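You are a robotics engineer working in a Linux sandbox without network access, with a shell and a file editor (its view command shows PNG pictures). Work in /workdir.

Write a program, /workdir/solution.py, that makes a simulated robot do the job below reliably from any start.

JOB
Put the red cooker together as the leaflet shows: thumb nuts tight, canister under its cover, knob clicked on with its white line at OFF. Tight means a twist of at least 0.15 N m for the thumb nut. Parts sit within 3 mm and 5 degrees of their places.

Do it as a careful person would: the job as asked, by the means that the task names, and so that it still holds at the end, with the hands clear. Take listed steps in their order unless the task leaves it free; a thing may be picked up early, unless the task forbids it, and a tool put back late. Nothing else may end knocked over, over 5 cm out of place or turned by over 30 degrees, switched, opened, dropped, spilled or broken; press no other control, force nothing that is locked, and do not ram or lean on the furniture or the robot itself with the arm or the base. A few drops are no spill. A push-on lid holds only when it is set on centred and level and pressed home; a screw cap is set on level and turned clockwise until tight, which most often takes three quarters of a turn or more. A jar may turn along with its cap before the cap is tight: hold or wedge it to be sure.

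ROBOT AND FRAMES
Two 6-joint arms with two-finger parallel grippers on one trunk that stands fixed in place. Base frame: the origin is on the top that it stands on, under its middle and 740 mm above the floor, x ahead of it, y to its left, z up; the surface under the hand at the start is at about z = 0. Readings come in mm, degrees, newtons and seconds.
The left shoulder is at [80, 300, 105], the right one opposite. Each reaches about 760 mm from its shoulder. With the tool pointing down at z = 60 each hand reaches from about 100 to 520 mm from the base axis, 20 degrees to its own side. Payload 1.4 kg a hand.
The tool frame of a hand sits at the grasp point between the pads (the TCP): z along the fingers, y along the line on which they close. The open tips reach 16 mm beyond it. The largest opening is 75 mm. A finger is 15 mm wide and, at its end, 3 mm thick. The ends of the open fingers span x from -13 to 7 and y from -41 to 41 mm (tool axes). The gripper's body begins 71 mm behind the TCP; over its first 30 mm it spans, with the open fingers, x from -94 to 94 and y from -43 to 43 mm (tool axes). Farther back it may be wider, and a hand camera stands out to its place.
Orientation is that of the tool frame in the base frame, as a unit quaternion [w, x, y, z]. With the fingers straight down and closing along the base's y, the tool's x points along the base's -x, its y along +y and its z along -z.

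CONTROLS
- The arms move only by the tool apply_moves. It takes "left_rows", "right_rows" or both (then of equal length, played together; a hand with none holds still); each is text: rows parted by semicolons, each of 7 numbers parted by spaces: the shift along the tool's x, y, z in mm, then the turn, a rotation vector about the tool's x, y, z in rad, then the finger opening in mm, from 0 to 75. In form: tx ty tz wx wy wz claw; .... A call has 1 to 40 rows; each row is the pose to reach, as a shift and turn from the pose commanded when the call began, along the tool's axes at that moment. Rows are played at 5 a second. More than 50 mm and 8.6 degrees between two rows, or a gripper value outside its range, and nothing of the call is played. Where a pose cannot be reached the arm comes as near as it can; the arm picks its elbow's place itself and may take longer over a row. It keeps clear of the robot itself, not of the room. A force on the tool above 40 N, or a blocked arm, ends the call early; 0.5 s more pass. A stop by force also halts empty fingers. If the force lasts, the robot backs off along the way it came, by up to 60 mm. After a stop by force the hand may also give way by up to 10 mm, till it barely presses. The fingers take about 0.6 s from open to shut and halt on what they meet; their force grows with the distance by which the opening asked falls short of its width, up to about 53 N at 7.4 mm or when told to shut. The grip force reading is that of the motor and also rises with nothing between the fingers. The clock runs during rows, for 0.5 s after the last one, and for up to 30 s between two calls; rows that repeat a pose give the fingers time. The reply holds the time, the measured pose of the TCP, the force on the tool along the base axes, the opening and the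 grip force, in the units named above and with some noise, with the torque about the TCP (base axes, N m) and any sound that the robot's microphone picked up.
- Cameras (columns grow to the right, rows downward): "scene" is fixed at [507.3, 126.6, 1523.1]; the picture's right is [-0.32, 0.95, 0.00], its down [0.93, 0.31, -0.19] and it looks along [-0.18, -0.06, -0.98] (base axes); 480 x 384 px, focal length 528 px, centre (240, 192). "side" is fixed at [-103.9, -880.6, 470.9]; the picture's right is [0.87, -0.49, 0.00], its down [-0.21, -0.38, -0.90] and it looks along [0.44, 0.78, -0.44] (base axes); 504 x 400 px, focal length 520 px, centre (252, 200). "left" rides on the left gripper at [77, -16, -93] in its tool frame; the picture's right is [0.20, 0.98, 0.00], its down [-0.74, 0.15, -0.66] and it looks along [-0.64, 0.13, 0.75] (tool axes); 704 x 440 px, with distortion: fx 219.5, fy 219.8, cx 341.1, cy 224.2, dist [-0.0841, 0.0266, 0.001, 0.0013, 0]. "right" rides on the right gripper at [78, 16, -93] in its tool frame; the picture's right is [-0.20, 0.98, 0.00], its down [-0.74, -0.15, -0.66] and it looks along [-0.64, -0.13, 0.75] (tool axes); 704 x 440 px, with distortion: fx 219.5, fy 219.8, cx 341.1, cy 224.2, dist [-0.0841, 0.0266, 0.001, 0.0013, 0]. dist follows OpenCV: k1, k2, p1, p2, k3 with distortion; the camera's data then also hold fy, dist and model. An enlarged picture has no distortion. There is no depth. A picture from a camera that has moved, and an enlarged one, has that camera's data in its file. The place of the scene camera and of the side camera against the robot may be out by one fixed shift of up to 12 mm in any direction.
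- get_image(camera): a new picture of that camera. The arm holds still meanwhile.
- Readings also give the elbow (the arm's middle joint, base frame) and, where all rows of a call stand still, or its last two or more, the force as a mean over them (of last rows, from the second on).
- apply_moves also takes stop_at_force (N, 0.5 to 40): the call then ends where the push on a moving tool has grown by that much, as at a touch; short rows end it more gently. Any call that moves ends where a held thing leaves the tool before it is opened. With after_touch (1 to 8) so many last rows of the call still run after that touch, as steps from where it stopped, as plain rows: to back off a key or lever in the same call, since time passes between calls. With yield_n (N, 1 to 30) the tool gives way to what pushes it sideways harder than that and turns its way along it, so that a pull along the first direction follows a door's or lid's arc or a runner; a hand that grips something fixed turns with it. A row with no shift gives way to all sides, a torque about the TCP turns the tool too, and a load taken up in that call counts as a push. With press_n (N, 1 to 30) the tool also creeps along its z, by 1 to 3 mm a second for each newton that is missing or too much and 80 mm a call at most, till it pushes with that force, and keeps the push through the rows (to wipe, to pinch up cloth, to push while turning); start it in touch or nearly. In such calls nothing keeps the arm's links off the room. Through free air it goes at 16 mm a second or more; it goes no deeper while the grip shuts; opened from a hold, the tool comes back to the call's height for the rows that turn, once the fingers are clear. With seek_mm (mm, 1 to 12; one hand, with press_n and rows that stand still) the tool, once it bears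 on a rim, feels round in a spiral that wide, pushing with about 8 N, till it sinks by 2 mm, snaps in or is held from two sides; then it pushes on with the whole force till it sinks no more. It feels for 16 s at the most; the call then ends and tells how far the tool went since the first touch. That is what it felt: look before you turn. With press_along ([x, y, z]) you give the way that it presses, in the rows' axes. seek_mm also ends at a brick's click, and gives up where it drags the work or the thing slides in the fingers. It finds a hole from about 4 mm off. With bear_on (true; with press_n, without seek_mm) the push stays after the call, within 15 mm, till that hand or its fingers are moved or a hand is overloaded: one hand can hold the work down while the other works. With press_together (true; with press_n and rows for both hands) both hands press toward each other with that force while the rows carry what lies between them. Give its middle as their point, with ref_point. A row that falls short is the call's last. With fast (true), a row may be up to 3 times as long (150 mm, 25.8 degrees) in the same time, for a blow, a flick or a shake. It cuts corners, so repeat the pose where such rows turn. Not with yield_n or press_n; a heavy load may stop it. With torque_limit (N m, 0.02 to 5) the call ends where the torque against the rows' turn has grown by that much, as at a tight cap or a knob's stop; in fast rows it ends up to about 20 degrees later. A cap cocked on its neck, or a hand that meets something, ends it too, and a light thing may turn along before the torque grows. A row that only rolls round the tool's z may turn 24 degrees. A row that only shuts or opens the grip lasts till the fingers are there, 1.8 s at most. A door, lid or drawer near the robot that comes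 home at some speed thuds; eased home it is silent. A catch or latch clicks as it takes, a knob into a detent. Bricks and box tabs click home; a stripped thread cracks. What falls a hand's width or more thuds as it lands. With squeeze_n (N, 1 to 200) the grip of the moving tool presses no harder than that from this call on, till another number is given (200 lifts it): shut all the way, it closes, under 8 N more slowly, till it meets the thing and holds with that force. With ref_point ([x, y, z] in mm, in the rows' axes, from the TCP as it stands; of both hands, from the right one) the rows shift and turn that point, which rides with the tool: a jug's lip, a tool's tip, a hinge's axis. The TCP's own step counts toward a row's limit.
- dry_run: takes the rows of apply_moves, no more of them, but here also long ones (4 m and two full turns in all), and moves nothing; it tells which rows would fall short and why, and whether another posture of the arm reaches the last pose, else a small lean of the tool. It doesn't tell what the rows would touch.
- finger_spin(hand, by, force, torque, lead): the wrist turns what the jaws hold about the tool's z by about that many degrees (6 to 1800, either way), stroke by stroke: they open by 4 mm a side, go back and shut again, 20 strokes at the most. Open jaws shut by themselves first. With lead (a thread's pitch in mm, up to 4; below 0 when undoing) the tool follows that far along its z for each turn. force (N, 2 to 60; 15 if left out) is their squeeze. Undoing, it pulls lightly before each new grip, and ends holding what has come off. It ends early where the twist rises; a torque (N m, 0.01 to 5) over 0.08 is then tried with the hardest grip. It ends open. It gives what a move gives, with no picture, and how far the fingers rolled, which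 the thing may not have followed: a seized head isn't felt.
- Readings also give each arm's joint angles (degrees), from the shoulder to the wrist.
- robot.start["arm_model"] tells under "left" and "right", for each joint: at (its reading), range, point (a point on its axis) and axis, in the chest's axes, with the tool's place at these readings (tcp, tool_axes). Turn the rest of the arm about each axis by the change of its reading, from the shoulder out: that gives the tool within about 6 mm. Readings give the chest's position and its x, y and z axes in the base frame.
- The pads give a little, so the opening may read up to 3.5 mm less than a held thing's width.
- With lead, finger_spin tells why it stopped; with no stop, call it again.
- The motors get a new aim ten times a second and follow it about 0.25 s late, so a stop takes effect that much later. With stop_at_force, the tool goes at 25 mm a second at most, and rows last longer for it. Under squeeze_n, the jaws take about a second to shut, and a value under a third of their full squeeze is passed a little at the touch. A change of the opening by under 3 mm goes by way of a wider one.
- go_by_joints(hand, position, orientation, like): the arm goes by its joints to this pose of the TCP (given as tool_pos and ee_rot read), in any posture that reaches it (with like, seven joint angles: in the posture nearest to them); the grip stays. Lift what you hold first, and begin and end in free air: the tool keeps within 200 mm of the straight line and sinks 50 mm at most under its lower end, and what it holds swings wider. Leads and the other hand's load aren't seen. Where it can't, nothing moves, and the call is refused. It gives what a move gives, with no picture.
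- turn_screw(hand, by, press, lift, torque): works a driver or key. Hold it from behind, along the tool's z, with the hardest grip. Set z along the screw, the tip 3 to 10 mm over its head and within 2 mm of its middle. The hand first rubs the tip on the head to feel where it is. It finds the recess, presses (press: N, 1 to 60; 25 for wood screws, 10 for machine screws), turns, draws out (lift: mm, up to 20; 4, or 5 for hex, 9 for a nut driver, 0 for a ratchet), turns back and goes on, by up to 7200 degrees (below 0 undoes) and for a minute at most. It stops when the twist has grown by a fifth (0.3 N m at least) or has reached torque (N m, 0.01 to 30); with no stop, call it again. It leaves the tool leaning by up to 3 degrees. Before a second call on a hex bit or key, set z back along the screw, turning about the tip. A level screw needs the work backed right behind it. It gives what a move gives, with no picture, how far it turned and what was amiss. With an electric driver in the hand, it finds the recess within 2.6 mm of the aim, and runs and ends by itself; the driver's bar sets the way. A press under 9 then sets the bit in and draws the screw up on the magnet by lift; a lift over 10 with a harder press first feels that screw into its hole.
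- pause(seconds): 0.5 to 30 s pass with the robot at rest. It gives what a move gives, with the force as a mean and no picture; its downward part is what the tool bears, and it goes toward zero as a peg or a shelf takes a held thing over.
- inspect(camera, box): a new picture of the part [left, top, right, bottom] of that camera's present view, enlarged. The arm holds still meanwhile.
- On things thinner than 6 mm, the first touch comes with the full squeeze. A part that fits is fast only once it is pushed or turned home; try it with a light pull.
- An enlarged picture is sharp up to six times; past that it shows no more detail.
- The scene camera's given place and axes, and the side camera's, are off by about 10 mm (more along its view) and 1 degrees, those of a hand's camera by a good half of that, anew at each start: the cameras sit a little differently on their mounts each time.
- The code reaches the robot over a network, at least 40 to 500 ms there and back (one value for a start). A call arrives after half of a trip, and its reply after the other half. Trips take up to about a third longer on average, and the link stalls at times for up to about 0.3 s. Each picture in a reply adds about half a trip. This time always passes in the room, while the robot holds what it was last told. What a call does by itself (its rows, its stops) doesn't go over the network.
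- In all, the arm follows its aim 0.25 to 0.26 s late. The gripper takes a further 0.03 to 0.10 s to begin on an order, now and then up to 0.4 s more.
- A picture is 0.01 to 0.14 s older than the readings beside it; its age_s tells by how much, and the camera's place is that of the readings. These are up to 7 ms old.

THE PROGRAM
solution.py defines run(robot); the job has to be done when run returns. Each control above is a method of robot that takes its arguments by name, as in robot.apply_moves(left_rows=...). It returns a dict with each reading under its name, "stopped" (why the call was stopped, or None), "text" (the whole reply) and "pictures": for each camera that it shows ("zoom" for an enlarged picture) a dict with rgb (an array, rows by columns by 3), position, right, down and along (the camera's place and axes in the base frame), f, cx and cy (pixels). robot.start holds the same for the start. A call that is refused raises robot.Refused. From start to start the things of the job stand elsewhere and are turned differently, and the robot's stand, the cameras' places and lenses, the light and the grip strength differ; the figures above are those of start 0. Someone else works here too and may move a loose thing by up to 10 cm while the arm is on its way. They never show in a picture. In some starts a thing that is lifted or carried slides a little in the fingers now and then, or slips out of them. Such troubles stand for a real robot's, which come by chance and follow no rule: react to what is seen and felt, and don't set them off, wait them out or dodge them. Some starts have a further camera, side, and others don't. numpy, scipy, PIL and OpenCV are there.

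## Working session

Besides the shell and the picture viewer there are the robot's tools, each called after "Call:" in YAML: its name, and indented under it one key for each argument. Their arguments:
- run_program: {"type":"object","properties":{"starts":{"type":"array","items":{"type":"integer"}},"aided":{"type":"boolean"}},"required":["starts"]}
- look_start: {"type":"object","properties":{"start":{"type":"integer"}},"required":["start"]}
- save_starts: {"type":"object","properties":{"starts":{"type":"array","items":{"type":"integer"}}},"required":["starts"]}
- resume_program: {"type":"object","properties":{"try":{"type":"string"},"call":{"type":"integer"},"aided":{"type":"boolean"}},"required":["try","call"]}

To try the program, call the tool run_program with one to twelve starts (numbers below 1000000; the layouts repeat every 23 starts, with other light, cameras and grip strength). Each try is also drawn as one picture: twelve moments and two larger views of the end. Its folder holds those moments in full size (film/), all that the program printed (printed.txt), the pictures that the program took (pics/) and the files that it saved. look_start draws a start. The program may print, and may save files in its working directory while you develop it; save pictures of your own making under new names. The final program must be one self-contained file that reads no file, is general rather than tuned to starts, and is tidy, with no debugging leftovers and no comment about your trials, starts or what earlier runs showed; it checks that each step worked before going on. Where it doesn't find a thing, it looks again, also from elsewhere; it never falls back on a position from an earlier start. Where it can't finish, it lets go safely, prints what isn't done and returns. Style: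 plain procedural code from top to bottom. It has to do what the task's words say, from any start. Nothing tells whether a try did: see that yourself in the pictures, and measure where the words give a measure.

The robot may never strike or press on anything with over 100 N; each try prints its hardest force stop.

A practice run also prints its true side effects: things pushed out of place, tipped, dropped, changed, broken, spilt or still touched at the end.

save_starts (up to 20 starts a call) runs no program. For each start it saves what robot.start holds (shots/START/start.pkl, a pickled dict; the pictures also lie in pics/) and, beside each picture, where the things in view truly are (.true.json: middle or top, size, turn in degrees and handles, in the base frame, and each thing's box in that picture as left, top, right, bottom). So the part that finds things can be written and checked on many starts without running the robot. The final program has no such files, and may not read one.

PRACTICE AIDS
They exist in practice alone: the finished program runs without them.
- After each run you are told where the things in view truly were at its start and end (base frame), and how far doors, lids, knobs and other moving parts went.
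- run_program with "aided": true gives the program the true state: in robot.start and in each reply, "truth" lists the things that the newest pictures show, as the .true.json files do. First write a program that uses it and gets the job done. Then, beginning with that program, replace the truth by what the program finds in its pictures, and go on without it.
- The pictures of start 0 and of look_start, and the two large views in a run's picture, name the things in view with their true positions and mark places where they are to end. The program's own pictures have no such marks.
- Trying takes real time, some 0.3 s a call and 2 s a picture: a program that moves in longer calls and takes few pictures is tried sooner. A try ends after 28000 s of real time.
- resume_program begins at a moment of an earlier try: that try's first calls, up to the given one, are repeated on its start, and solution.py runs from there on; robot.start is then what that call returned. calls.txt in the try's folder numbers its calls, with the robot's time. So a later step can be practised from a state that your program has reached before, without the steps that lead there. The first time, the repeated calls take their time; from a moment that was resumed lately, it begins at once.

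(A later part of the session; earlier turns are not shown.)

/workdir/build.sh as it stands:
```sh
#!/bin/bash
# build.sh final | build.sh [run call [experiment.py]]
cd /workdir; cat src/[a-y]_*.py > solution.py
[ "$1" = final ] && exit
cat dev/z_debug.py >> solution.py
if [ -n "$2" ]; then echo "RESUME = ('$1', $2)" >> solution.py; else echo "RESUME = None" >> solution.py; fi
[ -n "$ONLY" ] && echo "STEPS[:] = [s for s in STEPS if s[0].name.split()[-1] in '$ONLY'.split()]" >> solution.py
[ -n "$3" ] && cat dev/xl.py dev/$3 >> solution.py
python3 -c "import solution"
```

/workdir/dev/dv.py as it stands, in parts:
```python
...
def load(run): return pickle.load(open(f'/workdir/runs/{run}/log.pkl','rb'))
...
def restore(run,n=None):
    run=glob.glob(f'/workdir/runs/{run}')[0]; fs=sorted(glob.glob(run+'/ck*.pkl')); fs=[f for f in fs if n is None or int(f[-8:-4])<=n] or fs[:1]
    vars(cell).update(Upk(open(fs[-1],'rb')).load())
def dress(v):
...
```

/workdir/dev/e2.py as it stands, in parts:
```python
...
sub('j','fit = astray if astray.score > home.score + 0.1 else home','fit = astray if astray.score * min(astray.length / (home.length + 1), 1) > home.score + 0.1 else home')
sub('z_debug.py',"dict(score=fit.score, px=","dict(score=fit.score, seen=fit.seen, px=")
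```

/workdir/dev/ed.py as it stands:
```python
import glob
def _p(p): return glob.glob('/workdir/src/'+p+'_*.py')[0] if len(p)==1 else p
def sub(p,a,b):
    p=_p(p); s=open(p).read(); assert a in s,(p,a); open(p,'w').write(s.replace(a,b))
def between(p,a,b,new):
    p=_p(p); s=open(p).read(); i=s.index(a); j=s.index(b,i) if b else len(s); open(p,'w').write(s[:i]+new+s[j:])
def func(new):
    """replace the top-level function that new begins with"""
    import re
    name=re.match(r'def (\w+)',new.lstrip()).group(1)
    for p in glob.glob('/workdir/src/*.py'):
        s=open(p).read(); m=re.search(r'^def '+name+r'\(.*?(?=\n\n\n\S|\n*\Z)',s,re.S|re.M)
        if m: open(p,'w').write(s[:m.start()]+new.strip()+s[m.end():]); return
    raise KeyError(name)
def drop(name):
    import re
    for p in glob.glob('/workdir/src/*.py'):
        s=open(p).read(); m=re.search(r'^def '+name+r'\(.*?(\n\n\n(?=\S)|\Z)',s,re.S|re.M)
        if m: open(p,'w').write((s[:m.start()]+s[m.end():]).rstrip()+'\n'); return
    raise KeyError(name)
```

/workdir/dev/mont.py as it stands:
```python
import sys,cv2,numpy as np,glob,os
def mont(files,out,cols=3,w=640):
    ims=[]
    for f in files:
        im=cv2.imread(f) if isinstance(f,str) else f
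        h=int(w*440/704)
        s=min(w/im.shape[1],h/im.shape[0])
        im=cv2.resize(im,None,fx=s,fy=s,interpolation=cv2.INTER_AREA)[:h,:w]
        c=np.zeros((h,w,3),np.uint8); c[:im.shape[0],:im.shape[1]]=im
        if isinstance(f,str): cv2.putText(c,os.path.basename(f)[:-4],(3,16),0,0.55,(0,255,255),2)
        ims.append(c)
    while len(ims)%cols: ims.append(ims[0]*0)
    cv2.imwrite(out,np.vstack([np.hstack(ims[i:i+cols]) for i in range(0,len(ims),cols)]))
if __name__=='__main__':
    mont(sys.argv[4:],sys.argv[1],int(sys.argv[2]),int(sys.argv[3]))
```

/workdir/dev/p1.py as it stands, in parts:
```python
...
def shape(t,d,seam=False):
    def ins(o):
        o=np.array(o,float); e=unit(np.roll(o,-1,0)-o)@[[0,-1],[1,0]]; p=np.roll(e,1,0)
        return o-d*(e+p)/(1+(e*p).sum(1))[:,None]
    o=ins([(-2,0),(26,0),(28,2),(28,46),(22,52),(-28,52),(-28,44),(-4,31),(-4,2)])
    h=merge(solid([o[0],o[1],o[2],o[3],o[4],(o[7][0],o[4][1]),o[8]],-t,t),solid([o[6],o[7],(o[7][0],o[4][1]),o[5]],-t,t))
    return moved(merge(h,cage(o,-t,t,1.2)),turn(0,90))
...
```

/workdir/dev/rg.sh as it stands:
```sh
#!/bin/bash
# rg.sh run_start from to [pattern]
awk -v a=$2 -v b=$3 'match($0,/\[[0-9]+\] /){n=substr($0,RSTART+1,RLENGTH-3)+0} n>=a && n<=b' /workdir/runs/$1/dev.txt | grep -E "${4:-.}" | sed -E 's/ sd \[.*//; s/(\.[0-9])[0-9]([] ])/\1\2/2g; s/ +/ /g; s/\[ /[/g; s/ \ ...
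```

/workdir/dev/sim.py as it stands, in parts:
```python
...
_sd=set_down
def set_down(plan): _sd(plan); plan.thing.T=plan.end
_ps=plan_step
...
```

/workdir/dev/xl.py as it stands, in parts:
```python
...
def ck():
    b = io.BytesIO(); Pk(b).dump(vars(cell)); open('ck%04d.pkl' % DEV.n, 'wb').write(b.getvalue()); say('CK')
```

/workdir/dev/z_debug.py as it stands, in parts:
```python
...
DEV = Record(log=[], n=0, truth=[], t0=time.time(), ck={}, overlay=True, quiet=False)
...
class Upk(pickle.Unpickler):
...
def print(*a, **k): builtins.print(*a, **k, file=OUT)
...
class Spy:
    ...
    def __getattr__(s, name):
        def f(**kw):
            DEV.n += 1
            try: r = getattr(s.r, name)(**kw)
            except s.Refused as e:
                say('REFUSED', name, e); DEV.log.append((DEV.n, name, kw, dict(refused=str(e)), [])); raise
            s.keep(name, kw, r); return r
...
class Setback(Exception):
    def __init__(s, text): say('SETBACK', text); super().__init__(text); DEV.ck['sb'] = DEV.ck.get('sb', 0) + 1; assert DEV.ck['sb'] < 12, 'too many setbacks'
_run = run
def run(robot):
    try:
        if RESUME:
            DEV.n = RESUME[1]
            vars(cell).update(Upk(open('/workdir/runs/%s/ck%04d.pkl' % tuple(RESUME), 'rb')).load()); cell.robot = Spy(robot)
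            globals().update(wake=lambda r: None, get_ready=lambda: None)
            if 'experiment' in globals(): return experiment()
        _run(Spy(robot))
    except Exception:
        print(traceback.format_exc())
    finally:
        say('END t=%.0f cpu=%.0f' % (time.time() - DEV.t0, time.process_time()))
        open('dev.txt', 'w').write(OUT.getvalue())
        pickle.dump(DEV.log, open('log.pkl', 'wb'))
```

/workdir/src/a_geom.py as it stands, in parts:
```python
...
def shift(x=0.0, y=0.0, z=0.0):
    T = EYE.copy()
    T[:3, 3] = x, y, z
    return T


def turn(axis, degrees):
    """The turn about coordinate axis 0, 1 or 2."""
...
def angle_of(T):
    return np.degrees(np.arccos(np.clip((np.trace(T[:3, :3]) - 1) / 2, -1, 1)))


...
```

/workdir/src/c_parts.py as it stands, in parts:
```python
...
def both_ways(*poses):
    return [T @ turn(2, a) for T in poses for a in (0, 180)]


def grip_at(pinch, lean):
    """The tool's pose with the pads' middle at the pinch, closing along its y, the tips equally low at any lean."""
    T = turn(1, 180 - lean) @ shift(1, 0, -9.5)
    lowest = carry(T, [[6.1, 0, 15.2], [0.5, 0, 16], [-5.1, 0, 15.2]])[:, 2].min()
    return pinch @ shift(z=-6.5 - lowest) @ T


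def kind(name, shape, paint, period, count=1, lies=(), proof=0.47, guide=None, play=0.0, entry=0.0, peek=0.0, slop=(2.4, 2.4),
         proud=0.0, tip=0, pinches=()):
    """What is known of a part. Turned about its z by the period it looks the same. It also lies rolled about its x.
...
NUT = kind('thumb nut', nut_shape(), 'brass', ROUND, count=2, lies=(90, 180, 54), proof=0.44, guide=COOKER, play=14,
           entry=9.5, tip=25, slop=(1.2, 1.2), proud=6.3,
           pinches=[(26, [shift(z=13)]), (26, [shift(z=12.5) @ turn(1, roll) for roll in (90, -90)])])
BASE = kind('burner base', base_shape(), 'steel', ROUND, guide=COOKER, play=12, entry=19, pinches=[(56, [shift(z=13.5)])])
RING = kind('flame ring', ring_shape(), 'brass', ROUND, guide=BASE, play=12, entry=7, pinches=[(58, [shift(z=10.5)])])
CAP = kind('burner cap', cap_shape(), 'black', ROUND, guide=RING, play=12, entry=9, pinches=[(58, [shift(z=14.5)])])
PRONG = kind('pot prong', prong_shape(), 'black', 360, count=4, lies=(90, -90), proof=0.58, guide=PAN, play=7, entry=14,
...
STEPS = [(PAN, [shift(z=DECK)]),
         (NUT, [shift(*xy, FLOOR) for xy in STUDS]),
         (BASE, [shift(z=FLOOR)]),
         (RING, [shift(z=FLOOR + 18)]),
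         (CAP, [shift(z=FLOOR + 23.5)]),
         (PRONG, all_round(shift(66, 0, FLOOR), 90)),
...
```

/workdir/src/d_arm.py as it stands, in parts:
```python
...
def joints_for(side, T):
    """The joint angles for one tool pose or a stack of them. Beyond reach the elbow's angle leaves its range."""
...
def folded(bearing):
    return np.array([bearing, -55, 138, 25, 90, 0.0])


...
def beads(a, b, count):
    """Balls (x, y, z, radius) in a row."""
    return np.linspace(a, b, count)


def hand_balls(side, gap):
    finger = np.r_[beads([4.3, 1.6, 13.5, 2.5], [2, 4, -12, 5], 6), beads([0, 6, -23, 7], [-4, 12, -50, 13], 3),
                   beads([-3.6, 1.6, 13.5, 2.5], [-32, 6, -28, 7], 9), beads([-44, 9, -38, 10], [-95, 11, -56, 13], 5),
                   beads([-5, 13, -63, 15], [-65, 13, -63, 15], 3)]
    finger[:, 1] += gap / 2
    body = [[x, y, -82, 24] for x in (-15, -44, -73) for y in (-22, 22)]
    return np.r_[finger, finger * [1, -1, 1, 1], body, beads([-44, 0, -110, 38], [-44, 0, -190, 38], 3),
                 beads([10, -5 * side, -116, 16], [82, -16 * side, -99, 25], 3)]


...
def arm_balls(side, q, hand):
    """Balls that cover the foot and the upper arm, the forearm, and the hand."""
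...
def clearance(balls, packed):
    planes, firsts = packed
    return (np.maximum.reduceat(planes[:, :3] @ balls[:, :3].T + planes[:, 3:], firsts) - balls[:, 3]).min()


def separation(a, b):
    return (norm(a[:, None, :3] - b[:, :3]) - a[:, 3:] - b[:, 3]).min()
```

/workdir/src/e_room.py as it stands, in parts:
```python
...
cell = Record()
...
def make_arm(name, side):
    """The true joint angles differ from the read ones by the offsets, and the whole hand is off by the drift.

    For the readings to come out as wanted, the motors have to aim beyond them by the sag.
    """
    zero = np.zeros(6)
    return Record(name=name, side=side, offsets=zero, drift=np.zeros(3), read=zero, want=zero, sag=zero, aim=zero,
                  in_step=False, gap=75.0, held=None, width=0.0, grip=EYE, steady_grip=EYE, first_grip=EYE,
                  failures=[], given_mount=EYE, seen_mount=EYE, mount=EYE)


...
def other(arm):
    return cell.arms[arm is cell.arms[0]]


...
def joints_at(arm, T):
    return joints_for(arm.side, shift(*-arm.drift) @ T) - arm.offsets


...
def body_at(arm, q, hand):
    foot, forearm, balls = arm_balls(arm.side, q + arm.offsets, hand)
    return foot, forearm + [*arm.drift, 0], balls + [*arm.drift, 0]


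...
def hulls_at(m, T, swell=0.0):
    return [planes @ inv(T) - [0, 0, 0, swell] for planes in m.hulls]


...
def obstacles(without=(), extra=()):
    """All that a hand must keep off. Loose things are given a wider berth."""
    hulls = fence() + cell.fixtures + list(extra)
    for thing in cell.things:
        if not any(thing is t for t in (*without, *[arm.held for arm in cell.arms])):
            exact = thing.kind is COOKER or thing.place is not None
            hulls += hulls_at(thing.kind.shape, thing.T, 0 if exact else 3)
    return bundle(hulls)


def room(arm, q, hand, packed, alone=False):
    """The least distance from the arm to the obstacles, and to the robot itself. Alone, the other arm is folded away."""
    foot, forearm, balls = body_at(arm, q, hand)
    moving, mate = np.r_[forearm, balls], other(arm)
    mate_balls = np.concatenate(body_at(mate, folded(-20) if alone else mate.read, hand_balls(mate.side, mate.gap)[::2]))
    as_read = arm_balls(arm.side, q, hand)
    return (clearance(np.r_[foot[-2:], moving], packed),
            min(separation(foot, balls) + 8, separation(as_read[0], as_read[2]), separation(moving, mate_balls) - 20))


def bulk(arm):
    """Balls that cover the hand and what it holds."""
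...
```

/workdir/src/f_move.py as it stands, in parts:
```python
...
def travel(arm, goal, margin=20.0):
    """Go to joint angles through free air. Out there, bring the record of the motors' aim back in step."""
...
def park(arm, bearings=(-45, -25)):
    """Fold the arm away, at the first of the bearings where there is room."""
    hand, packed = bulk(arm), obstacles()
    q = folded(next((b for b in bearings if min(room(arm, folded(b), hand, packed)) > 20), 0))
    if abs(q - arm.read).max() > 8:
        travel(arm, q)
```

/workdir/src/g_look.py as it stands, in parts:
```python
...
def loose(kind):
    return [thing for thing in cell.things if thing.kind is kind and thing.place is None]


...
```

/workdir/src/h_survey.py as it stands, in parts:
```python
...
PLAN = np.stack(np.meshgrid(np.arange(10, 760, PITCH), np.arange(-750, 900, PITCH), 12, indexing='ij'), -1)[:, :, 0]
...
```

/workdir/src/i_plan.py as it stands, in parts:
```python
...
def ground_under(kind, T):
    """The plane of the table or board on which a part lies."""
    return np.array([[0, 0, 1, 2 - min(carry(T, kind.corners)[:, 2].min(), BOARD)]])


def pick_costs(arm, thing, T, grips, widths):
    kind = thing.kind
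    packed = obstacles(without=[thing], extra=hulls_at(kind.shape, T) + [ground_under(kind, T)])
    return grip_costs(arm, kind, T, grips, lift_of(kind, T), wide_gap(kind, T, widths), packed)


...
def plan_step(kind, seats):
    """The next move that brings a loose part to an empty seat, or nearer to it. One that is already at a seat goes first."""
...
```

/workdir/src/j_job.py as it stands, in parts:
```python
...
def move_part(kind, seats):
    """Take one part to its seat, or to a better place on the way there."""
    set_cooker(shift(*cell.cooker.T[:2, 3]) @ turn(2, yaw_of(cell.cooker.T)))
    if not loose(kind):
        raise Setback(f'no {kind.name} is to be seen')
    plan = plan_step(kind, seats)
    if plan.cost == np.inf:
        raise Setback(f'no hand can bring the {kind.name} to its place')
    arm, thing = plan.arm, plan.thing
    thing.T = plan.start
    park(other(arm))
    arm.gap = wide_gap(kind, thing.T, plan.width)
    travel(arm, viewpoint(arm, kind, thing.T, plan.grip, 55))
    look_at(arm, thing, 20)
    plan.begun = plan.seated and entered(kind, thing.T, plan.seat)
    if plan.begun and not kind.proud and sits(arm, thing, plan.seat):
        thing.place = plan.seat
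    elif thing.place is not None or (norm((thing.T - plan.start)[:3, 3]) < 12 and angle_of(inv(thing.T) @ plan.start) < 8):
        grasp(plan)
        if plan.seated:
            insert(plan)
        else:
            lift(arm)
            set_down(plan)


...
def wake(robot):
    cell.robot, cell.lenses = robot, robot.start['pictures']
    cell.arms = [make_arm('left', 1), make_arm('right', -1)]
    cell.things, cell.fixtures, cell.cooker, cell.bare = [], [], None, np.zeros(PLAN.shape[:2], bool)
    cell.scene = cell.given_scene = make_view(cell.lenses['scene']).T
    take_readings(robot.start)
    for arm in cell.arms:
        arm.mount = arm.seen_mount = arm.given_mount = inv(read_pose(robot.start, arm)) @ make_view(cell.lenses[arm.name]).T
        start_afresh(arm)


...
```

View /workdir/tmp/a.png

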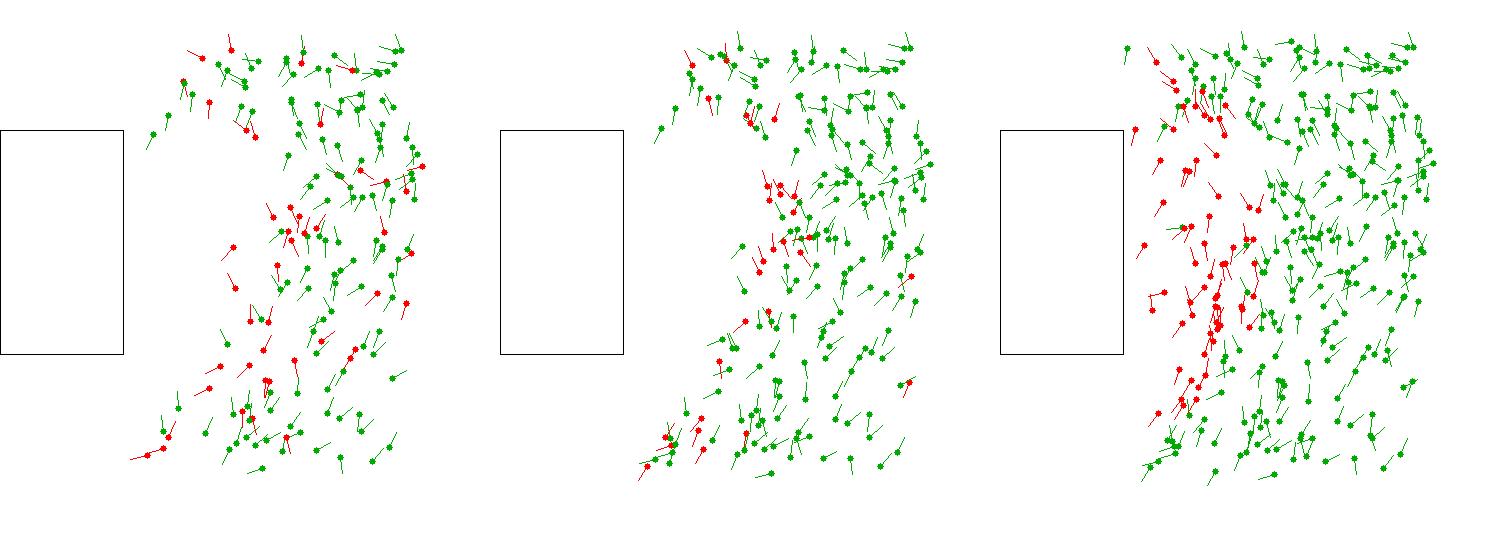

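```bash
cd /workdir/dev && cat > e3.py <<'E'
from ed import *
func('''
def room(arm, q, hand, packed, alone=False):
    """The least distance from the arm to the obstacles, and to the robot itself. Alone, the other arm is parked."""
    foot, forearm, balls = body_at(arm, q, hand)
    moving, mate = np.r_[forearm, balls], other(arm)
    mate_balls = np.concatenate(body_at(mate, mate.parked if alone else mate.read, mate.open_hand[::2]))
    read_foot, _, read_hand = arm_balls(arm.side, q, arm.open_hand)
    return (clearance(np.r_[foot[-2:], moving], packed),
            min(separation(foot, balls) + 8, separation(np.r_[read_foot, GUARDED], read_hand),
                separation(moving, mate_balls) - 20))
''')
sub('e','''                  failures=[], given_mount''','''                  open_hand=hand_balls(side, 75), parked=folded(-45), failures=[], given_mount''')
sub('e','0 if exact else 3)','0 if exact else cell.berth)')
sub('e','Loose things are given a wider berth.','Loose things are given the further berth.')
sub('d','''def hand_balls(side, gap):''','''# The robot keeps its hands, taken as wide open, out of these balls round the arms' feet.
GUARDED = np.concatenate([beads([60, y - 74, 27, 50], [60, y + 74, 27, 50], 5) for y in (300, -300)])


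def hand_balls(side, gap):''')
sub('f','''    q = folded(next((b for b in bearings if min(room(arm, folded(b), hand, packed)) > 20), 0))
    if abs(q - arm.read).max() > 8:
        travel(arm, q)''','''    arm.parked = folded(next((b for b in bearings if min(room(arm, folded(b), hand, packed)) > 20), 0))
    if abs(arm.parked - arm.read).max() > 8:
        travel(arm, arm.parked)''')
sub('c',"play=12, entry=7, pinches=[(58, [shift(z=10.5)])])","play=12, entry=7,\n            pinches=[(58, [shift(z=10.5)]), (12, both_ways(shift(0, 23, 10.5)))])")
sub('i',"extra=hulls_at(kind.shape, T) + [ground_under(kind, T)])","extra=hulls_at(kind.shape, T) * (kind is not RING) + [ground_under(kind, T)])")
sub('j','''    plan = plan_step(kind, seats)
    if plan.cost == np.inf:
        raise''','''    for cell.berth in 3, -1, -5:
        plan = plan_step(kind, seats)
        if plan.cost < np.inf:
            break
    else:
        raise''')
sub('j',"    cell.things, cell.fixtures, cell.cooker, cell.bare = [], [], None, np.zeros(PLAN.shape[:2], bool)","    cell.things, cell.fixtures, cell.cooker, cell.berth = [], [], None, 3\n    cell.bare = np.zeros(PLAN.shape[:2], bool)")
sub('dv.py',"    vars(cell).update(Upk(open(fs[-1],'rb')).load())","""    vars(cell).update(Upk(open(fs[-1],'rb')).load()); cell.berth=3
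    for a in cell.arms: vars(a).update({**vars(make_arm(a.name,a.side)),**vars(a)})""")
sub('z_debug.py',"            globals().update(wake=","""            cell.berth = 3
            for a in cell.arms: vars(a).update({**vars(make_arm(a.name, a.side)), **vars(a)})
            globals().update(wake=""")
E
PYTHONPATH=. python3 e3.py; cat > p9.py <<'E'
from dv import *
import time
def show(run,n,kind):
    restore(run,n)
    for cell.berth in 3,-1,-5:
        t=time.time(); p=plan_step(kind,dict((k.name,s) for k,s in STEPS)[kind.name])
        print(run,cell.berth,p.cost,'%.0fs'%(time.time()-t),p.cost<1e9 and (p.arm.name,p.width,p.seated,joints_at(p.arm,p.start@p.grip),np.degrees(np.arcsin(-p.grip[2,0])).round(),p.end[:3,3],angle_of(p.tipped).round(),room(p.arm,joints_at(p.arm,p.start@p.grip),hand_balls(p.arm.side,p.width+20),obstacles([p.thing]),True)))
        if p.cost<1e9: break
if __name__=='__main__':
    show('023_start37',407,RING); show('023_start37',421,RING); show('023_start32',205,NUT)
E
python3 p9.py; cd ..; dev/rg.sh 023_start25 216 276 'PLAN|TRUE|look_at |sink|in_hand' | cut -c1-200
```

```text
023_start37 3 5.934527167448395 13s ('right', np.int64(12), False, array([ 87.39,  26.88,  95.61,  36.34,  56.06, -52.53]), np.float64(35.0), array([130.  , 117.07,   4.  ]), np.float64(0.0), (np.float64(11.864076378780121), np.float64(3.8375942285420237)))
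023_start37 3 5.9984955325105656 15s ('right', np.int64(12), False, array([ 87.62,  27.38,  95.8 ,  35.38,  55.82, -52.06]), np.float64(35.0), array([130.  , 117.07,   4.  ]), np.float64(0.0), (np.float64(8.44037884947596), np.float64(3.1689753151011075)))
023_start32 3 inf 3s False
023_start32 -1 9.03392458580879 3s ('right', np.int64(26), False, array([-7.98, 62.34, 42.18, 34.36, 83.22, -0.66]), np.float64(45.0), array([ 400.  , -586.66,    4.  ]), np.float64(5.0), (np.float64(-0.8929852617325906), np.float64(208.10891957629758)))
[216] TRUE [([343.0, 21.0, 42.0], -89.0, 0, {}), ([405.0, 7.0, 72.0], 141.0, 0, {}), ([515.0, -429.0, 13.0], -121.0, 90, {})]
[216] PLAN thumb nut right cost 13.4 from [508.02 -423.3 16.6] tilt 90 to [190. -449.4 16.9] seated False lean 80 w 26 t=701 cpu=141
[218] look_at 0.65 d [-2.5 -2.3 -5.1] a [0.5 -1.0 -0.0]
[222] look_at 0.61 d [0.1 -1.7 0.7] a [0.8 0. 0.4]
[231] sink left -1.8 [0.9, -0.3, 1.7] [-0.4 -0.74]
[234] look_in_hand 0.69 d [-0.6 0.1 -0.6] a [-0.0 0.2 -0.]
[234] look_in_hand 0.69 d [-0.4 0.2 -0.7] a [-0.0 0.2 -0.]
[236] look_in_hand 0.69 d [-0.2 -0.6 -0.0] a [0.1 0.1 0.0]
[236] look_in_hand 0.69 d [-0.0 0.5 -0.7] a [-0.0 0.2 0.]
[245] sink left 6.8 [-1.1, 0.8, 15.2] [-0.28 -0.4]
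[247] TRUE [([343.0, 21.0, 42.0], -89.0, 0, {}), ([405.0, 7.0, 72.0], 141.0, 0, {}), ([190.0, -458.0, 13.0], -180.0, 90, {})]
[247] PLAN thumb nut right cost 9.2 from [189.71 -449.8 11.7] tilt 90 to [130. 21.5 4.] seated False lean 60 w 26 t=759 cpu=163
[249] look_at 0.71 d [-2.3 3.0 4.2] a [-0.3 -1. 0.2]
[252] look_at 0.55 d [0.1 -0.3 -0.8] a [-0.3 0.1 0.1]
[256] sink left -0.4 [-1.7, -1.1, 1.6] [0.09 0.5]
[259] look_in_hand 0.62 d [-0.2 -0.3 -0.3] a [0.4 0.5 0.]
[259] look_in_hand 0.62 d [0.1 -0.0 -0.3] a [0.3 0.3 0.]
[262] look_in_hand 0.63 d [-0.0 0.7 0.2] a [0.3 0.1 0.0]
[262] look_in_hand 0.62 d [-0.0 0.4 -0.0] a [0.3 0.3 0.]
[271] sink left 10.2 [0.0, -1.0, 6.0] [1.39 5.0]
[273] TRUE [([343.0, 21.0, 42.0], -89.0, 0, {}), ([405.0, 7.0, 72.0], 141.0, 0, {}), ([128.0, 19.0, 9.0], -80.0, 0, {})]
[273] PLAN thumb nut left cost 0.1 from [130.71 23.9 2.6] tilt 13 to [281.0 129.3 63.] seated True lean 5 w 26 t=801 cpu=168
[276] look_at 0.74 d [-0.8 -6.0 -2.3] a [0.6 12.9 0.8]
[276] look_at 0.74 d [-0.0 -0.0 -0.0] a [0.0 -0.2 0.0]
[276] PLAN thumb nut left cost 0.0 from [129.71 18.0 0.3] tilt 0 to [281.0 129.3 63.] seated True lean 10 w 26 t=812 cpu=172
```

```bash
cd /workdir/dev && python3 - <<'E'
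from dv import *
restore('023_start37',421); th=loose(RING)[0]
for arm in cell.arms:
    c,S=pick_costs(arm,th,th.T,RING.grips,RING.widths); c=c+RING.dislike
    for k in np.argsort(c)[:4]: q=joints_at(arm,S[k]@RING.grips[k]); print(arm.name,c[k].round(1),RING.widths[k],q,(S[k]@RING.grips[k])[:3,3],np.round(room(arm,q,hand_balls(arm.side,33),obstacles([th]),True)))
E
cd ..; dev/rg.sh 023_start25 300 400 'swoop|sink|off_seat|look_at_seat' | cut -c1-150;  dev/rg.sh 023_start30 284 370 'swoop|sink|off_seat' | cut -c1-150
```

```text
left 5.5 12 [122.46  12.04 129.55  68.93  96.06 -12.39] [ 14.11 180.09  21.36] [7. 0.]
left 8.0 12 [123.09  17.23 126.88  71.4   96.76 -11.25] [ 13.56 179.58  21.02] [3. 8.]
left inf 58 [ 69.02  45.28 115.41  84.25  68.95   9.66] [ 38.37 160.16  16.52] [-56. -26.]
left inf 58 [ 69.3   40.48 117.61  81.58  69.62  11.6 ] [ 38.06 160.49  17.49] [-47. -26.]
right 3.8 12 [ 87.62  27.38  95.8   35.38  55.82 -52.06] [ 26.1  143.2   21.48] [8. 3.]
right 4.3 12 [ 88.36  21.62 107.36  17.82  58.96 -33.89] [ 20.82 145.27  21.13] [8. 4.]
right 5.9 12 [ 86.88  19.92 112.41  10.55  55.19 -33.08] [ 21.19 144.87  20.63] [9. 5.]
right inf 58 [ 74.11  34.57 131.89 -36.99  35.04 148.45] [ 38.37 160.16  16.52] [-56. -13.]
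[316] sink left -0.4 [0.4, 1.4, 1.9] [0.3 0.63]
[322] look_at_seat 0.79 d [-1.3 0.1 -0.] a [-0. -0. -0.]
[326] look_at_seat 0.72 d [-1.3 0.1 -0.] a [-0. -0. -0.]
[327] swoop [-0.57 0.3 -0.9 0.3 0.2 0.0]
[329] sink left 4.3 [-1.7, 0.3, 14.1] [-0.5 1.16]
[331] off_seat [2.35 8.7 0.3] [-1.1 1.9 8.6 -0.3 -0.1 0.0] [([279.0, 131.0, 81.0], -82.0, 0)]
[335] look_at_seat 0.72 d [-1.3 0.2 0.] a [-0. -0. -0.]
[336] swoop [-0.16 0.3 -0.7 0.1 0.2 -0.1]
[338] sink left 4.1 [-1.4, 1.3, 14.6] [-0.78 0.9]
[340] off_seat [2.03 8.8 0.3] [-1.7 0.8 8.7 -0.3 -0.1 -0.0] [([278.0, 130.0, 81.0], -82.0, 0)]
[344] look_at_seat 0.72 d [-1.4 -0.0 0.] a [-0. -0. -0.]
[345] swoop [0.08 0.0 -0.5 0.2 0.2 0.1]
[347] sink left 3.9 [-2.4, 1.1, 15.6] [-0.88 1.0]
[349] off_seat [3.39 8.6 0.2] [-3.2 0.8 8.6 -0.2 -0.1 -0.2] [([274.0, 131.0, 81.0], -82.0, 0)]
[353] look_at_seat 0.73 d [-1.3 0.1 0.] a [-0. -0. -0.]
[355] swoop [-0.34 -0.1 -0.0 -0.1 0.0 -0.3]
[357] sink left 4.0 [-1.2, 0.6, 16.0] [-0.42 0.2]
[359] off_seat [2.7 8.77 0.4] [-0.5 2.6 8.6 -0.2 -0.3 0.3] [([277.0, 132.0, 81.0], -81.0, 0)]
[363] look_at_seat 0.73 d [-1.1 0.0 0.] a [-0. -0. -0.]
[364] swoop [0.1 -0.14 -0.5 0.1 0.1 0.0]
[368] sink left 0.8 [-2.6, 2.2, 17.9] [0.17 0.8]
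[370] off_seat [0.57 5.8 0.3] [-0.5 -0.0 5.7 -0.0 -0.3 -0.] [([276.0, 130.0, 78.0], -82.0, 0)]
[293] sink left -1.4 [1.9, -4.8, 1.7] [0.34 0.3]
[308] swoop [0.15 0.3 -0.0 0.1 -0.1 -0.0]
[311] sink left 2.7 [2.5, 0.0, 15.0] [-0.43 0.5]
[313] off_seat [3.43 9.0 0.8] [-0.5 3.3 8.8 -0.3 -0.7 0.2] [([457.0, 211.0, 81.0], -36.0, 1)]
[322] swoop [1.09 0.3 1.4 0.0 0.1 -0.1]
[323] sink left 4.5 [3.2, -0.5, 9.4] [-0.35 -0.0]
[325] off_seat [1.17 9.0 0.5] [-0.8 -0.8 8.9 -0.3 -0.4 0.1] [([458.0, 207.0, 81.0], -36.0, 0)]
[333] swoop [-0.15 -0.1 0.7 0.0 0.2 0.2]
[335] sink left 3.5 [1.9, -1.3, 12.6] [-0.43 0.6]
[337] off_seat [1.81 9.0 0.3] [-1.6 -0.5 8.9 -0.1 -0.3 -0.2] [([457.0, 207.0, 81.0], -36.0, 0)]
[342] swoop [0.58 0.0 0.7 -0.0 0.1 0.1]
[345] sink left 1.0 [4.5, -0.5, 11.2] [-0.57 -0.3]
[347] off_seat [1.27 6.0 0.2] [-0.6 1.0 5.9 -0.0 -0.2 -0.1] [([458.0, 209.0, 78.0], -36.0, 0)]
```

```bash
cd /workdir/dev && python3 - <<'E'
from dv import *
X,Y,Q=pickle.load(open('../tmp/body.pkl','rb'))
g=np.array([separation(GUARDED,arm_balls(1,q,hand_balls(1,75))[2]) for q in Q])
def tab(n,d,k): print(n,['%d:%d/%d'%(lo,Y[k&(d>=lo)&(d<lo+4)].sum(),(k&(d>=lo)&(d<lo+4)).sum()) for lo in range(-24,20,4)])
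p=X[:,[3,5,6]].min(1)
tab('shoulder',X[:,1],(g>0)&(p>8)); tab('pole',p,(g>0)&(X[:,1]>-8)); tab('guard',g,(p>8)&(X[:,1]>-8))
for r,h in (125,63),(143,45),(158,17),(162,4):
    q=joints_for(1,shift(60,300-r,h)@turn(2,-90)@grip_at(shift(z=10.5),0)); f,_,b=arm_balls(1,q,hand_balls(1,75)); print(r,h,separation(f[2:3],b).round(),separation(GUARDED,b).round())
E
```

```text
shoulder ['-24:2/3', '-20:1/2', '-16:1/9', '-12:0/31', '-8:1/50', '-4:1/79', '0:0/75', '4:0/95', '8:0/98', '12:0/86', '16:0/95']
pole ['-24:0/3', '-20:6/18', '-16:9/26', '-12:15/57', '-8:7/73', '-4:0/111', '0:0/146', '4:0/129', '8:0/130', '12:0/149', '16:0/146']
guard ['-24:1/1', '-20:9/9', '-16:21/21', '-12:53/60', '-8:61/90', '-4:30/106', '0:2/143', '4:0/157', '8:0/157', '12:0/187', '16:0/182']
125 63 -8.0 21.0
143 45 -17.0 26.0
158 17 -26.0 35.0
162 4 -27.0 22.0
```

```bash
cd /workdir; for d in runs/023_* runs/020_*; do echo $d $(stat -c %y $d/dev.txt | cut -c12-19) $(stat -c %y $d/pics/$(ls $d/pics | head -1) | cut -c12-19) $(tail -1 $d/dev.txt); done; du -sh runs; df -h /workdir | tail -1; ls runs/023_start32/pics | sed 's/^[0-9]*_//' | sort | uniq -c; awk '{print $2,$3,$4}' runs/023_start32/calls.txt | head -5; python3 - <<'E'
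import pickle,collections
L=pickle.load(open('/workdir/runs/023_start28/log.pkl','rb'))
print(collections.Counter((e[1],tuple(e[3].get('pictures',{}))) for e in L if e[1]!='fit'))
E
```

```text
runs/023_start23 08:24:38 00:00:00 [2104] END t=4891 cpu=1132
runs/023_start25 07:52:11 00:00:00 [1310] END t=2926 cpu=590
runs/023_start28 07:29:14 00:00:00 [613] END t=1567 cpu=240
runs/023_start30 07:56:26 00:00:00 [1291] END t=3179 cpu=850
runs/023_start32 07:19:36 00:00:00 [252] END t=989 cpu=266
runs/023_start37 07:28:12 00:00:00 [547] END t=1505 cpu=325
runs/020_start0 05:02:31 00:00:00 [735] END t=2514 cpu=359
runs/020_start1 05:02:06 00:00:00 [764] END t=2490 cpu=324
runs/020_start12 05:01:33 00:00:00 [1031] END t=2485 cpu=320
runs/020_start13 04:37:23 00:00:00 [60] END t=1035 cpu=219
runs/020_start2 05:10:17 00:00:00 [1608] END t=3040 cpu=493
runs/020_start20 04:54:10 00:00:00 [643] END t=2046 cpu=229
runs/020_start3 05:17:10 00:00:00 [996] END t=3399 cpu=524
runs/020_start5 05:28:27 00:00:00 [1255] END t=4130 cpu=883
runs/020_start6 05:00:53 00:00:00 [779] END t=2424 cpu=268
runs/020_start7 05:17:31 00:00:00 [1090] END t=3474 cpu=743
runs/020_start8 05:37:00 00:00:00 [1461] END t=4642 cpu=1186
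runs/020_start9 04:46:11 00:00:00 [398] END t=1570 cpu=284
5.5G	runs
/dev/vda        252G  7.2G   74G   9% /
      1 left.json
      1 left.png
      1 right.json
      1 right.png
      1 scene.json
      1 scene.png
      1 side.json
      1 side.png
    102 zoom.json
    102 zoom.png
3.0 s apply_moves
4.2 s go_by_joints
8.0 s apply_moves
9.0 s go_by_joints
9.4 s inspect
Counter({('apply_moves', ()): 369, ('inspect', ('zoom',)): 216, ('pause', ()): 25, ('go_by_joints', ()): 3, ('start', ('scene', 'right', 'left', 'side')): 1})
```

```bash
cd /workdir/dev && python3 - <<'E'
from ed import *
sub('e',"separation(np.r_[read_foot, GUARDED], read_hand),\n","separation(read_foot, read_hand) + 6, separation(GUARDED, read_hand),\n")
sub('z_debug.py',"DEV.ck['sb'] < 12","DEV.ck['sb'] < 8")
sub('z_debug.py',"            DEV.n += 1\n","            DEV.n += 1; assert time.time() - DEV.t0 < 4500, 'too slow'\n")
E
python3 p9.py | cut -c1-200; cd ..; ./build.sh; cd dev; (timeout 500 python3 sim.py 1 14 0 1 2 3 4 5 6 7 8 10 > ../tmp/s1.txt 2>&1 & timeout 500 python3 sim.py 1 9 11 12 13 15 16 17 18 19 20 21 22 > ../tmp/s2.txt 2>&1; wait; cut -c1-330 ../tmp/s1.txt ../tmp/s2.txt | sed 's/ s1[0-9]*//g')
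```

```text
023_start37 3 5.925816500943316 15s ('right', np.int64(12), False, array([ 87.39,  26.88,  95.61,  36.34,  56.06, -52.53]), np.float64(35.0), array([130.  , 117.07,   4.  ]), np.float64(0.0), (np.floa
023_start37 3 5.989848272960158 15s ('right', np.int64(12), False, array([ 87.62,  27.38,  95.8 ,  35.38,  55.82, -52.06]), np.float64(35.0), array([130.  , 117.07,   4.  ]), np.float64(0.0), (np.floa
023_start32 3 inf 4s False
023_start32 -1 9.03392458580879 2s ('right', np.int64(26), False, array([-7.98, 62.34, 42.18, 34.36, 83.22, -0.66]), np.float64(45.0), array([ 400.  , -586.66,    4.  ]), np.float64(5.0), (np.float64(
Traceback (most recent call last):
  File "/workdir/dev/sim.py", line 62, in <module>
    if only and kind.name.split()[-1] not in only or not do_step(kind,seats):
                                                         ~~~~~~~^^^^^^^^^^^^
  File "/workdir/src/j_job.py", line 429, in do_step
    clear_hands()
    ~~~~~~~~~~~^^
  File "/workdir/src/j_job.py", line 417, in clear_hands
    stow(arm)
    ~~~~^^^^^
  File "/workdir/src/j_job.py", line 401, in stow
    set_down(Record(arm=arm, thing=thing, end=spots[np.argmin(costs)], tipped=EYE, grip=grips[0], seated=False), False)
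    ~~~~~~~~^^^^^^^^^^^^^^^^^^^^^^^^^^^^^^^^^^^^^^^^^^^^^^^^^^^^^^^^^^^^^^^^^^^^^^^^^^^^^^^^^^^^^^^^^^^^^^^^^^^^^^^^^^^
TypeError: set_down() takes 1 positional argument but 2 were given
9 22s pan:L1/5 nut:R0/20 ~nut:R8/40 nut:R0/10 base:L0/15 ring:R0/10 cap:R0/10 pron:R1/10 pron:R1/10 pron:R2/25 pron:R1/20 knob:R1/0 cani:R1/10 cove:R0/5
11 39s pan:L1/0 ~nut:R2/10 nut:L0/10 ~nut:R2/10 nut:L0/10 base:L0/10 ring:L0/5 cap:L0/5 pron:L3/10 pron:L2/25 pron:L3/15 pron:R4/35 pron:L1/20 knob:R1/10 cani:R3/15 cove:R1/25
12 60s pan:L2/0 nut:R1/25 ~nut:R11/65 nut:L0/5 base:L1/10 ring:L0/10 cap:L0/10 pron:R1/20 pron:L3/10 pron:R2/20 pron:L3/20 pron:R1/20 pron:R1/20 knob:R0/5 cani:R1/10 cove:R0/10
13 35s pan:L1/5 nut:R2/35 s75 ~nut:R3/25 nut:L0/10 base:L0/10 ring:L0/0 cap:L0/5 pron:L1/20 pron:L3/20 pron:L2/25 pron:R4/35 pron:L4/10 knob:R4/-10 cani:R2/15 cove:R1/20
15 29s pan:L1/0 nut:R2/35 s75 nut:R2/35 s60 base:L0/10 ring:L0/0 cap:L0/10 pron:L1/25 pron:L3/15 pron:L3/30 pron:R3/30 pron:L3/15 ~knob:R4/-15 knob:L0/10 cani:R2/15 cove:R1/20
16 28s pan:L2/25 nut:R0/15 nut:R1/20 base:L0/10 ring:L0/-5 cap:L3/-5 pron:R1/15 pron:L3/10 pron:R1/15 pron:R3/35 pron:R1/15 knob:R0/5 cani:R1/10 cove:R0/5
17 41s pan:L1/5 nut:R1/30 ~nut:R9/65 nut:L0/5 base:L0/5 ring:L0/10 cap:L0/10 pron:R1/20 pron:L3/10 pron:L1/25 pron:L3/20 pron:R1/20 pron:R1/20 knob:R0/5 cani:R1/10 cove:R0/10
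18 22s pan:L1/0 nut:L2/35 ~nut:R2/15 nut:L0/10 base:L0/10 ring:L1/10 cap:L1/-5 pron:L1/5 pron:L1/10 pron:L3/10 pron:L1/10 pron:L3/0 knob:R1/20 cani:L1/15 cove:L2/30
19 38s pan:L1/0 ~nut:R2/5 nut:L0/10 ~nut:R2/10 nut:L0/10 base:L0/0 ring:L0/5 cap:L1/-5 pron:L1/15 pron:L3/30 pron:L3/15 pron:L1/25 pron:L3/5 knob:R2/10 cani:R3/15 cove:R1/25
20 28s pan:L1/0 nut:R2/35 s75 ~nut:R2/20 nut:L0/5 base:L3/35 ring:L0/5 cap:L3/-5 pron:L3/15 pron:L1/20 pron:L2/30 pron:L5/10 knob:R1/5 cani:R2/15 cove:R0/15
21 38s pan:L1/0 ~nut:R2/5 nut:L0/10 ~nut:R2/10 nut:L0/10 base:L0/0 ring:L0/5 cap:L0/10 pron:L1/15 pron:L1/25 pron:L3/10 pron:L2/30 pron:L3/5 knob:R1/15 ~cani:R3/10 cani:L1/10 cove:R1/25
22 36s pan:L1/5 nut:R3/35 s60 ~nut:R2/5 nut:L0/10 base:L0/5 ring:L0/10 cap:L1/-15 pron:L1/15 pron:L2/-5 pron:L3/5 pron:L3/35 pron:L2/25 knob:R3/5 cani:R2/15 cove:R1/20
```

```bash
cd /workdir/dev && cat sim.py; sed -i 's/^def set_down(plan)/def set_down(plan,s=1)/' sim.py; python3 sim.py 1 14 | cut -c1-900
```

```text
"""offline kinematic sim: python3 sim.py seed layouts..."""
from dv import *
import dv,time,json,traceback
KN = {'red cooker': COOKER, 'drip pan': PAN, 'thumb nut': NUT, 'burner base': BASE, 'flame ring': RING, 'burner cap': CAP, 'pot prong': PRONG, 'control knob': KNOB, 'blue gas canister': CANISTER, 'canister cover': COVER}
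def truths(s):
    out=[]
    for f in sorted(glob.glob(f'../shots/{s}/pics/*.true.json')):
        d=json.load(open(f))
        for t in (d if isinstance(d,list) else d['things']):
            if not any(t['name']==o['name'] and t['centre']==o['centre'] for o in out): out.append(t)
    return out
def tpose(t):
    k = KN[t['name']]; x, y, z = t['centre']
    if k is COOKER: return shift(x, y) @ turn(2, t['yaw']) @ shift(-46.3)
    return shift(x, y, z) @ turn(2, t['yaw']) @ turn(0,t['tilt'] if t['tilt']>60 else 0) @ shift(*-k.middle)
class Fake:
    Refused=KeyError
    def __init__(s,n): s.start=pickle.load(open(f'../shots/{n}/start.pkl','rb')); s.n=0
def setup(n,seed=0):
    wake(Fake(n)); R=np.random.default_rng(seed*100+n); ts=truths(n)
    cell.things=[make_thing(KN[t['name']],tpose(t)) for t in ts if t['name'] in KN]; cell.cooker=[t for t in cell.things if t.kind is COOKER][0]
    cell.middle=middle_of(cell.cooker)[1]; cell.foot=np.clip(carry(cell.cooker.T, COOKER.corners)[:, 0].max() + 15, 500, 530)
    cell.bare[:]=(abs(PLAN[...,1]-cell.middle)<570)
    for t in ts:
        if 'board' in t['name']:
            d=(abs(PLAN[...,:2]-t['centre'][:2])-[170,130]).max(-1); cell.bare&=abs(d)>10
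    cell.fixtures = [hulls_at(solid(rect(-8, 32, -7, 7), -8, 16), t.T)[0] for t in loose(PRONG)]+[hulls_at(solid(rect(-28, 28, -55, 55), -37, -12), t.T)[0] for t in loose(CANISTER)]
    cell.reply=dict(cell.reply)
    for a in cell.arms:
        if seed: a.offsets=R.normal(0,1,6)*[.6,.6,.6,2,2,2]; a.drift=R.normal(0,3,3)+(links(a.side, READY)[-1] - links(a.side, READY + a.offsets)[-1])[:3, 3]
        a.read=folded(-30); start_afresh(a); a.in_step=True
    return ts
def play(arm,aims,pace=30,**o):
    arm.aim=arm.read=np.array(aims[-1]); cell.reply[arm.name+'_finger_gap']=max(arm.gap,arm.width if arm.gap==0 else 0); return True
def screw(arm,seat,grip):
    f,l=stroke_range(arm,arm.held,seat,grip); OUT.append('s%d'%(f-l)); arm.held.T=cell.cooker.T@seat; arm.held=None; set_gap(arm,40)
_sink=sink
def sink(arm,goal,step,push,steer=False):
    if arm.held and sys._getframe(1).f_code.co_name=='set_down': goal=shift(z=12)@goal
    if sys._getframe(1).f_code.co_name=='engage': goal=shift(z=2)@goal
    return _sink(arm,goal,step,push,steer)
_sd=set_down
def set_down(plan): _sd(plan); plan.thing.T=plan.end
_ps=plan_step
def plan_step(kind,seats):
    p=_ps(kind,seats)
    if p.cost<1e9: OUT.append('%s%s:%s%.0f/%d'%('' if p.seated else '~',kind.name.split()[-1][:4],p.arm.name[0].upper(),p.cost,np.degrees(np.arcsin(-p.grip[2, 0])).round()))
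    return p
class Setback(Exception):
    def __init__(s,t): OUT.append('<<%s @%s>>'%(t,'/'.join(f.name for f in traceback.extract_stack()[-4:-1]))); super().__init__(t)
def survey(*a,**k):
    for a in cell.arms: park(a)
nop=lambda *a,**k:None
OUT=[]
vars(dv).update(play=play,screw=screw,sink=sink,set_down=set_down,plan_step=plan_step,Setback=Setback,survey=survey,print=nop,ask=nop,look_at=nop,look_in_hand=nop,look_at_cooker=nop,look_at_seat=nop,sits=lambda *a:True,click_on=lambda arm,*a:let_go(arm))
if __name__=='__main__':
    only=os.environ.get('ONLY')
    for n in sys.argv[2:]:
        setup(int(n),int(sys.argv[1])); OUT.clear(); t0=time.time()
        for kind,seats in STEPS:
            if missing(kind): OUT.append('(no %s)'%kind.name); continue
            if only and kind.name.split()[-1] not in only or not do_step(kind,seats):
                if not only or kind.name.split()[-1] in only: OUT.append('FAILED')
                for th,s in zip(loose(kind),[s for s in seats if not holder_of(kind,s)]): th.place=s; set_cooker(cell.cooker.T)
                for a in cell.arms: a.held=None
        o=[x for i,x in enumerate(OUT) if not x.startswith('<<') or x not in OUT[:i]]
        print(n,'%.0fs'%(time.time()-t0),' '.join(o)[:700],flush=True)
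14 59s pan:L1/10 nut:R0/15 s135 nut:R0/20 s120 base:L0/10 ~ring:L5/-15 <<the left arm has no clear way @set_down/travel/route>> ring:L0/10 cap:L0/10 pron:R1/15 pron:R1/15 pron:R5/30 pron:L5/-20 knob:R1/5 cani:R1/10 cove:R0/5
```

```bash
cd /workdir && ./build.sh && wc -l src/*.py solution.py && ls runs | tail -20
```

```text
   209 src/a_geom.py
   122 src/b_fit.py
   154 src/c_parts.py
   109 src/d_arm.py
   116 src/e_room.py
   197 src/f_move.py
   204 src/g_look.py
   167 src/h_survey.py
   179 src/i_plan.py
   484 src/j_job.py
  2040 solution.py
  3981 total
020_start3
020_start5
020_start6
020_start7
020_start8
020_start9
021_start0
021_start1
022_start12
022_start13
022_start2
022_start6
023_start23
023_start25
023_start28
023_start30
023_start32
023_start37
024_start14
025_start14
```

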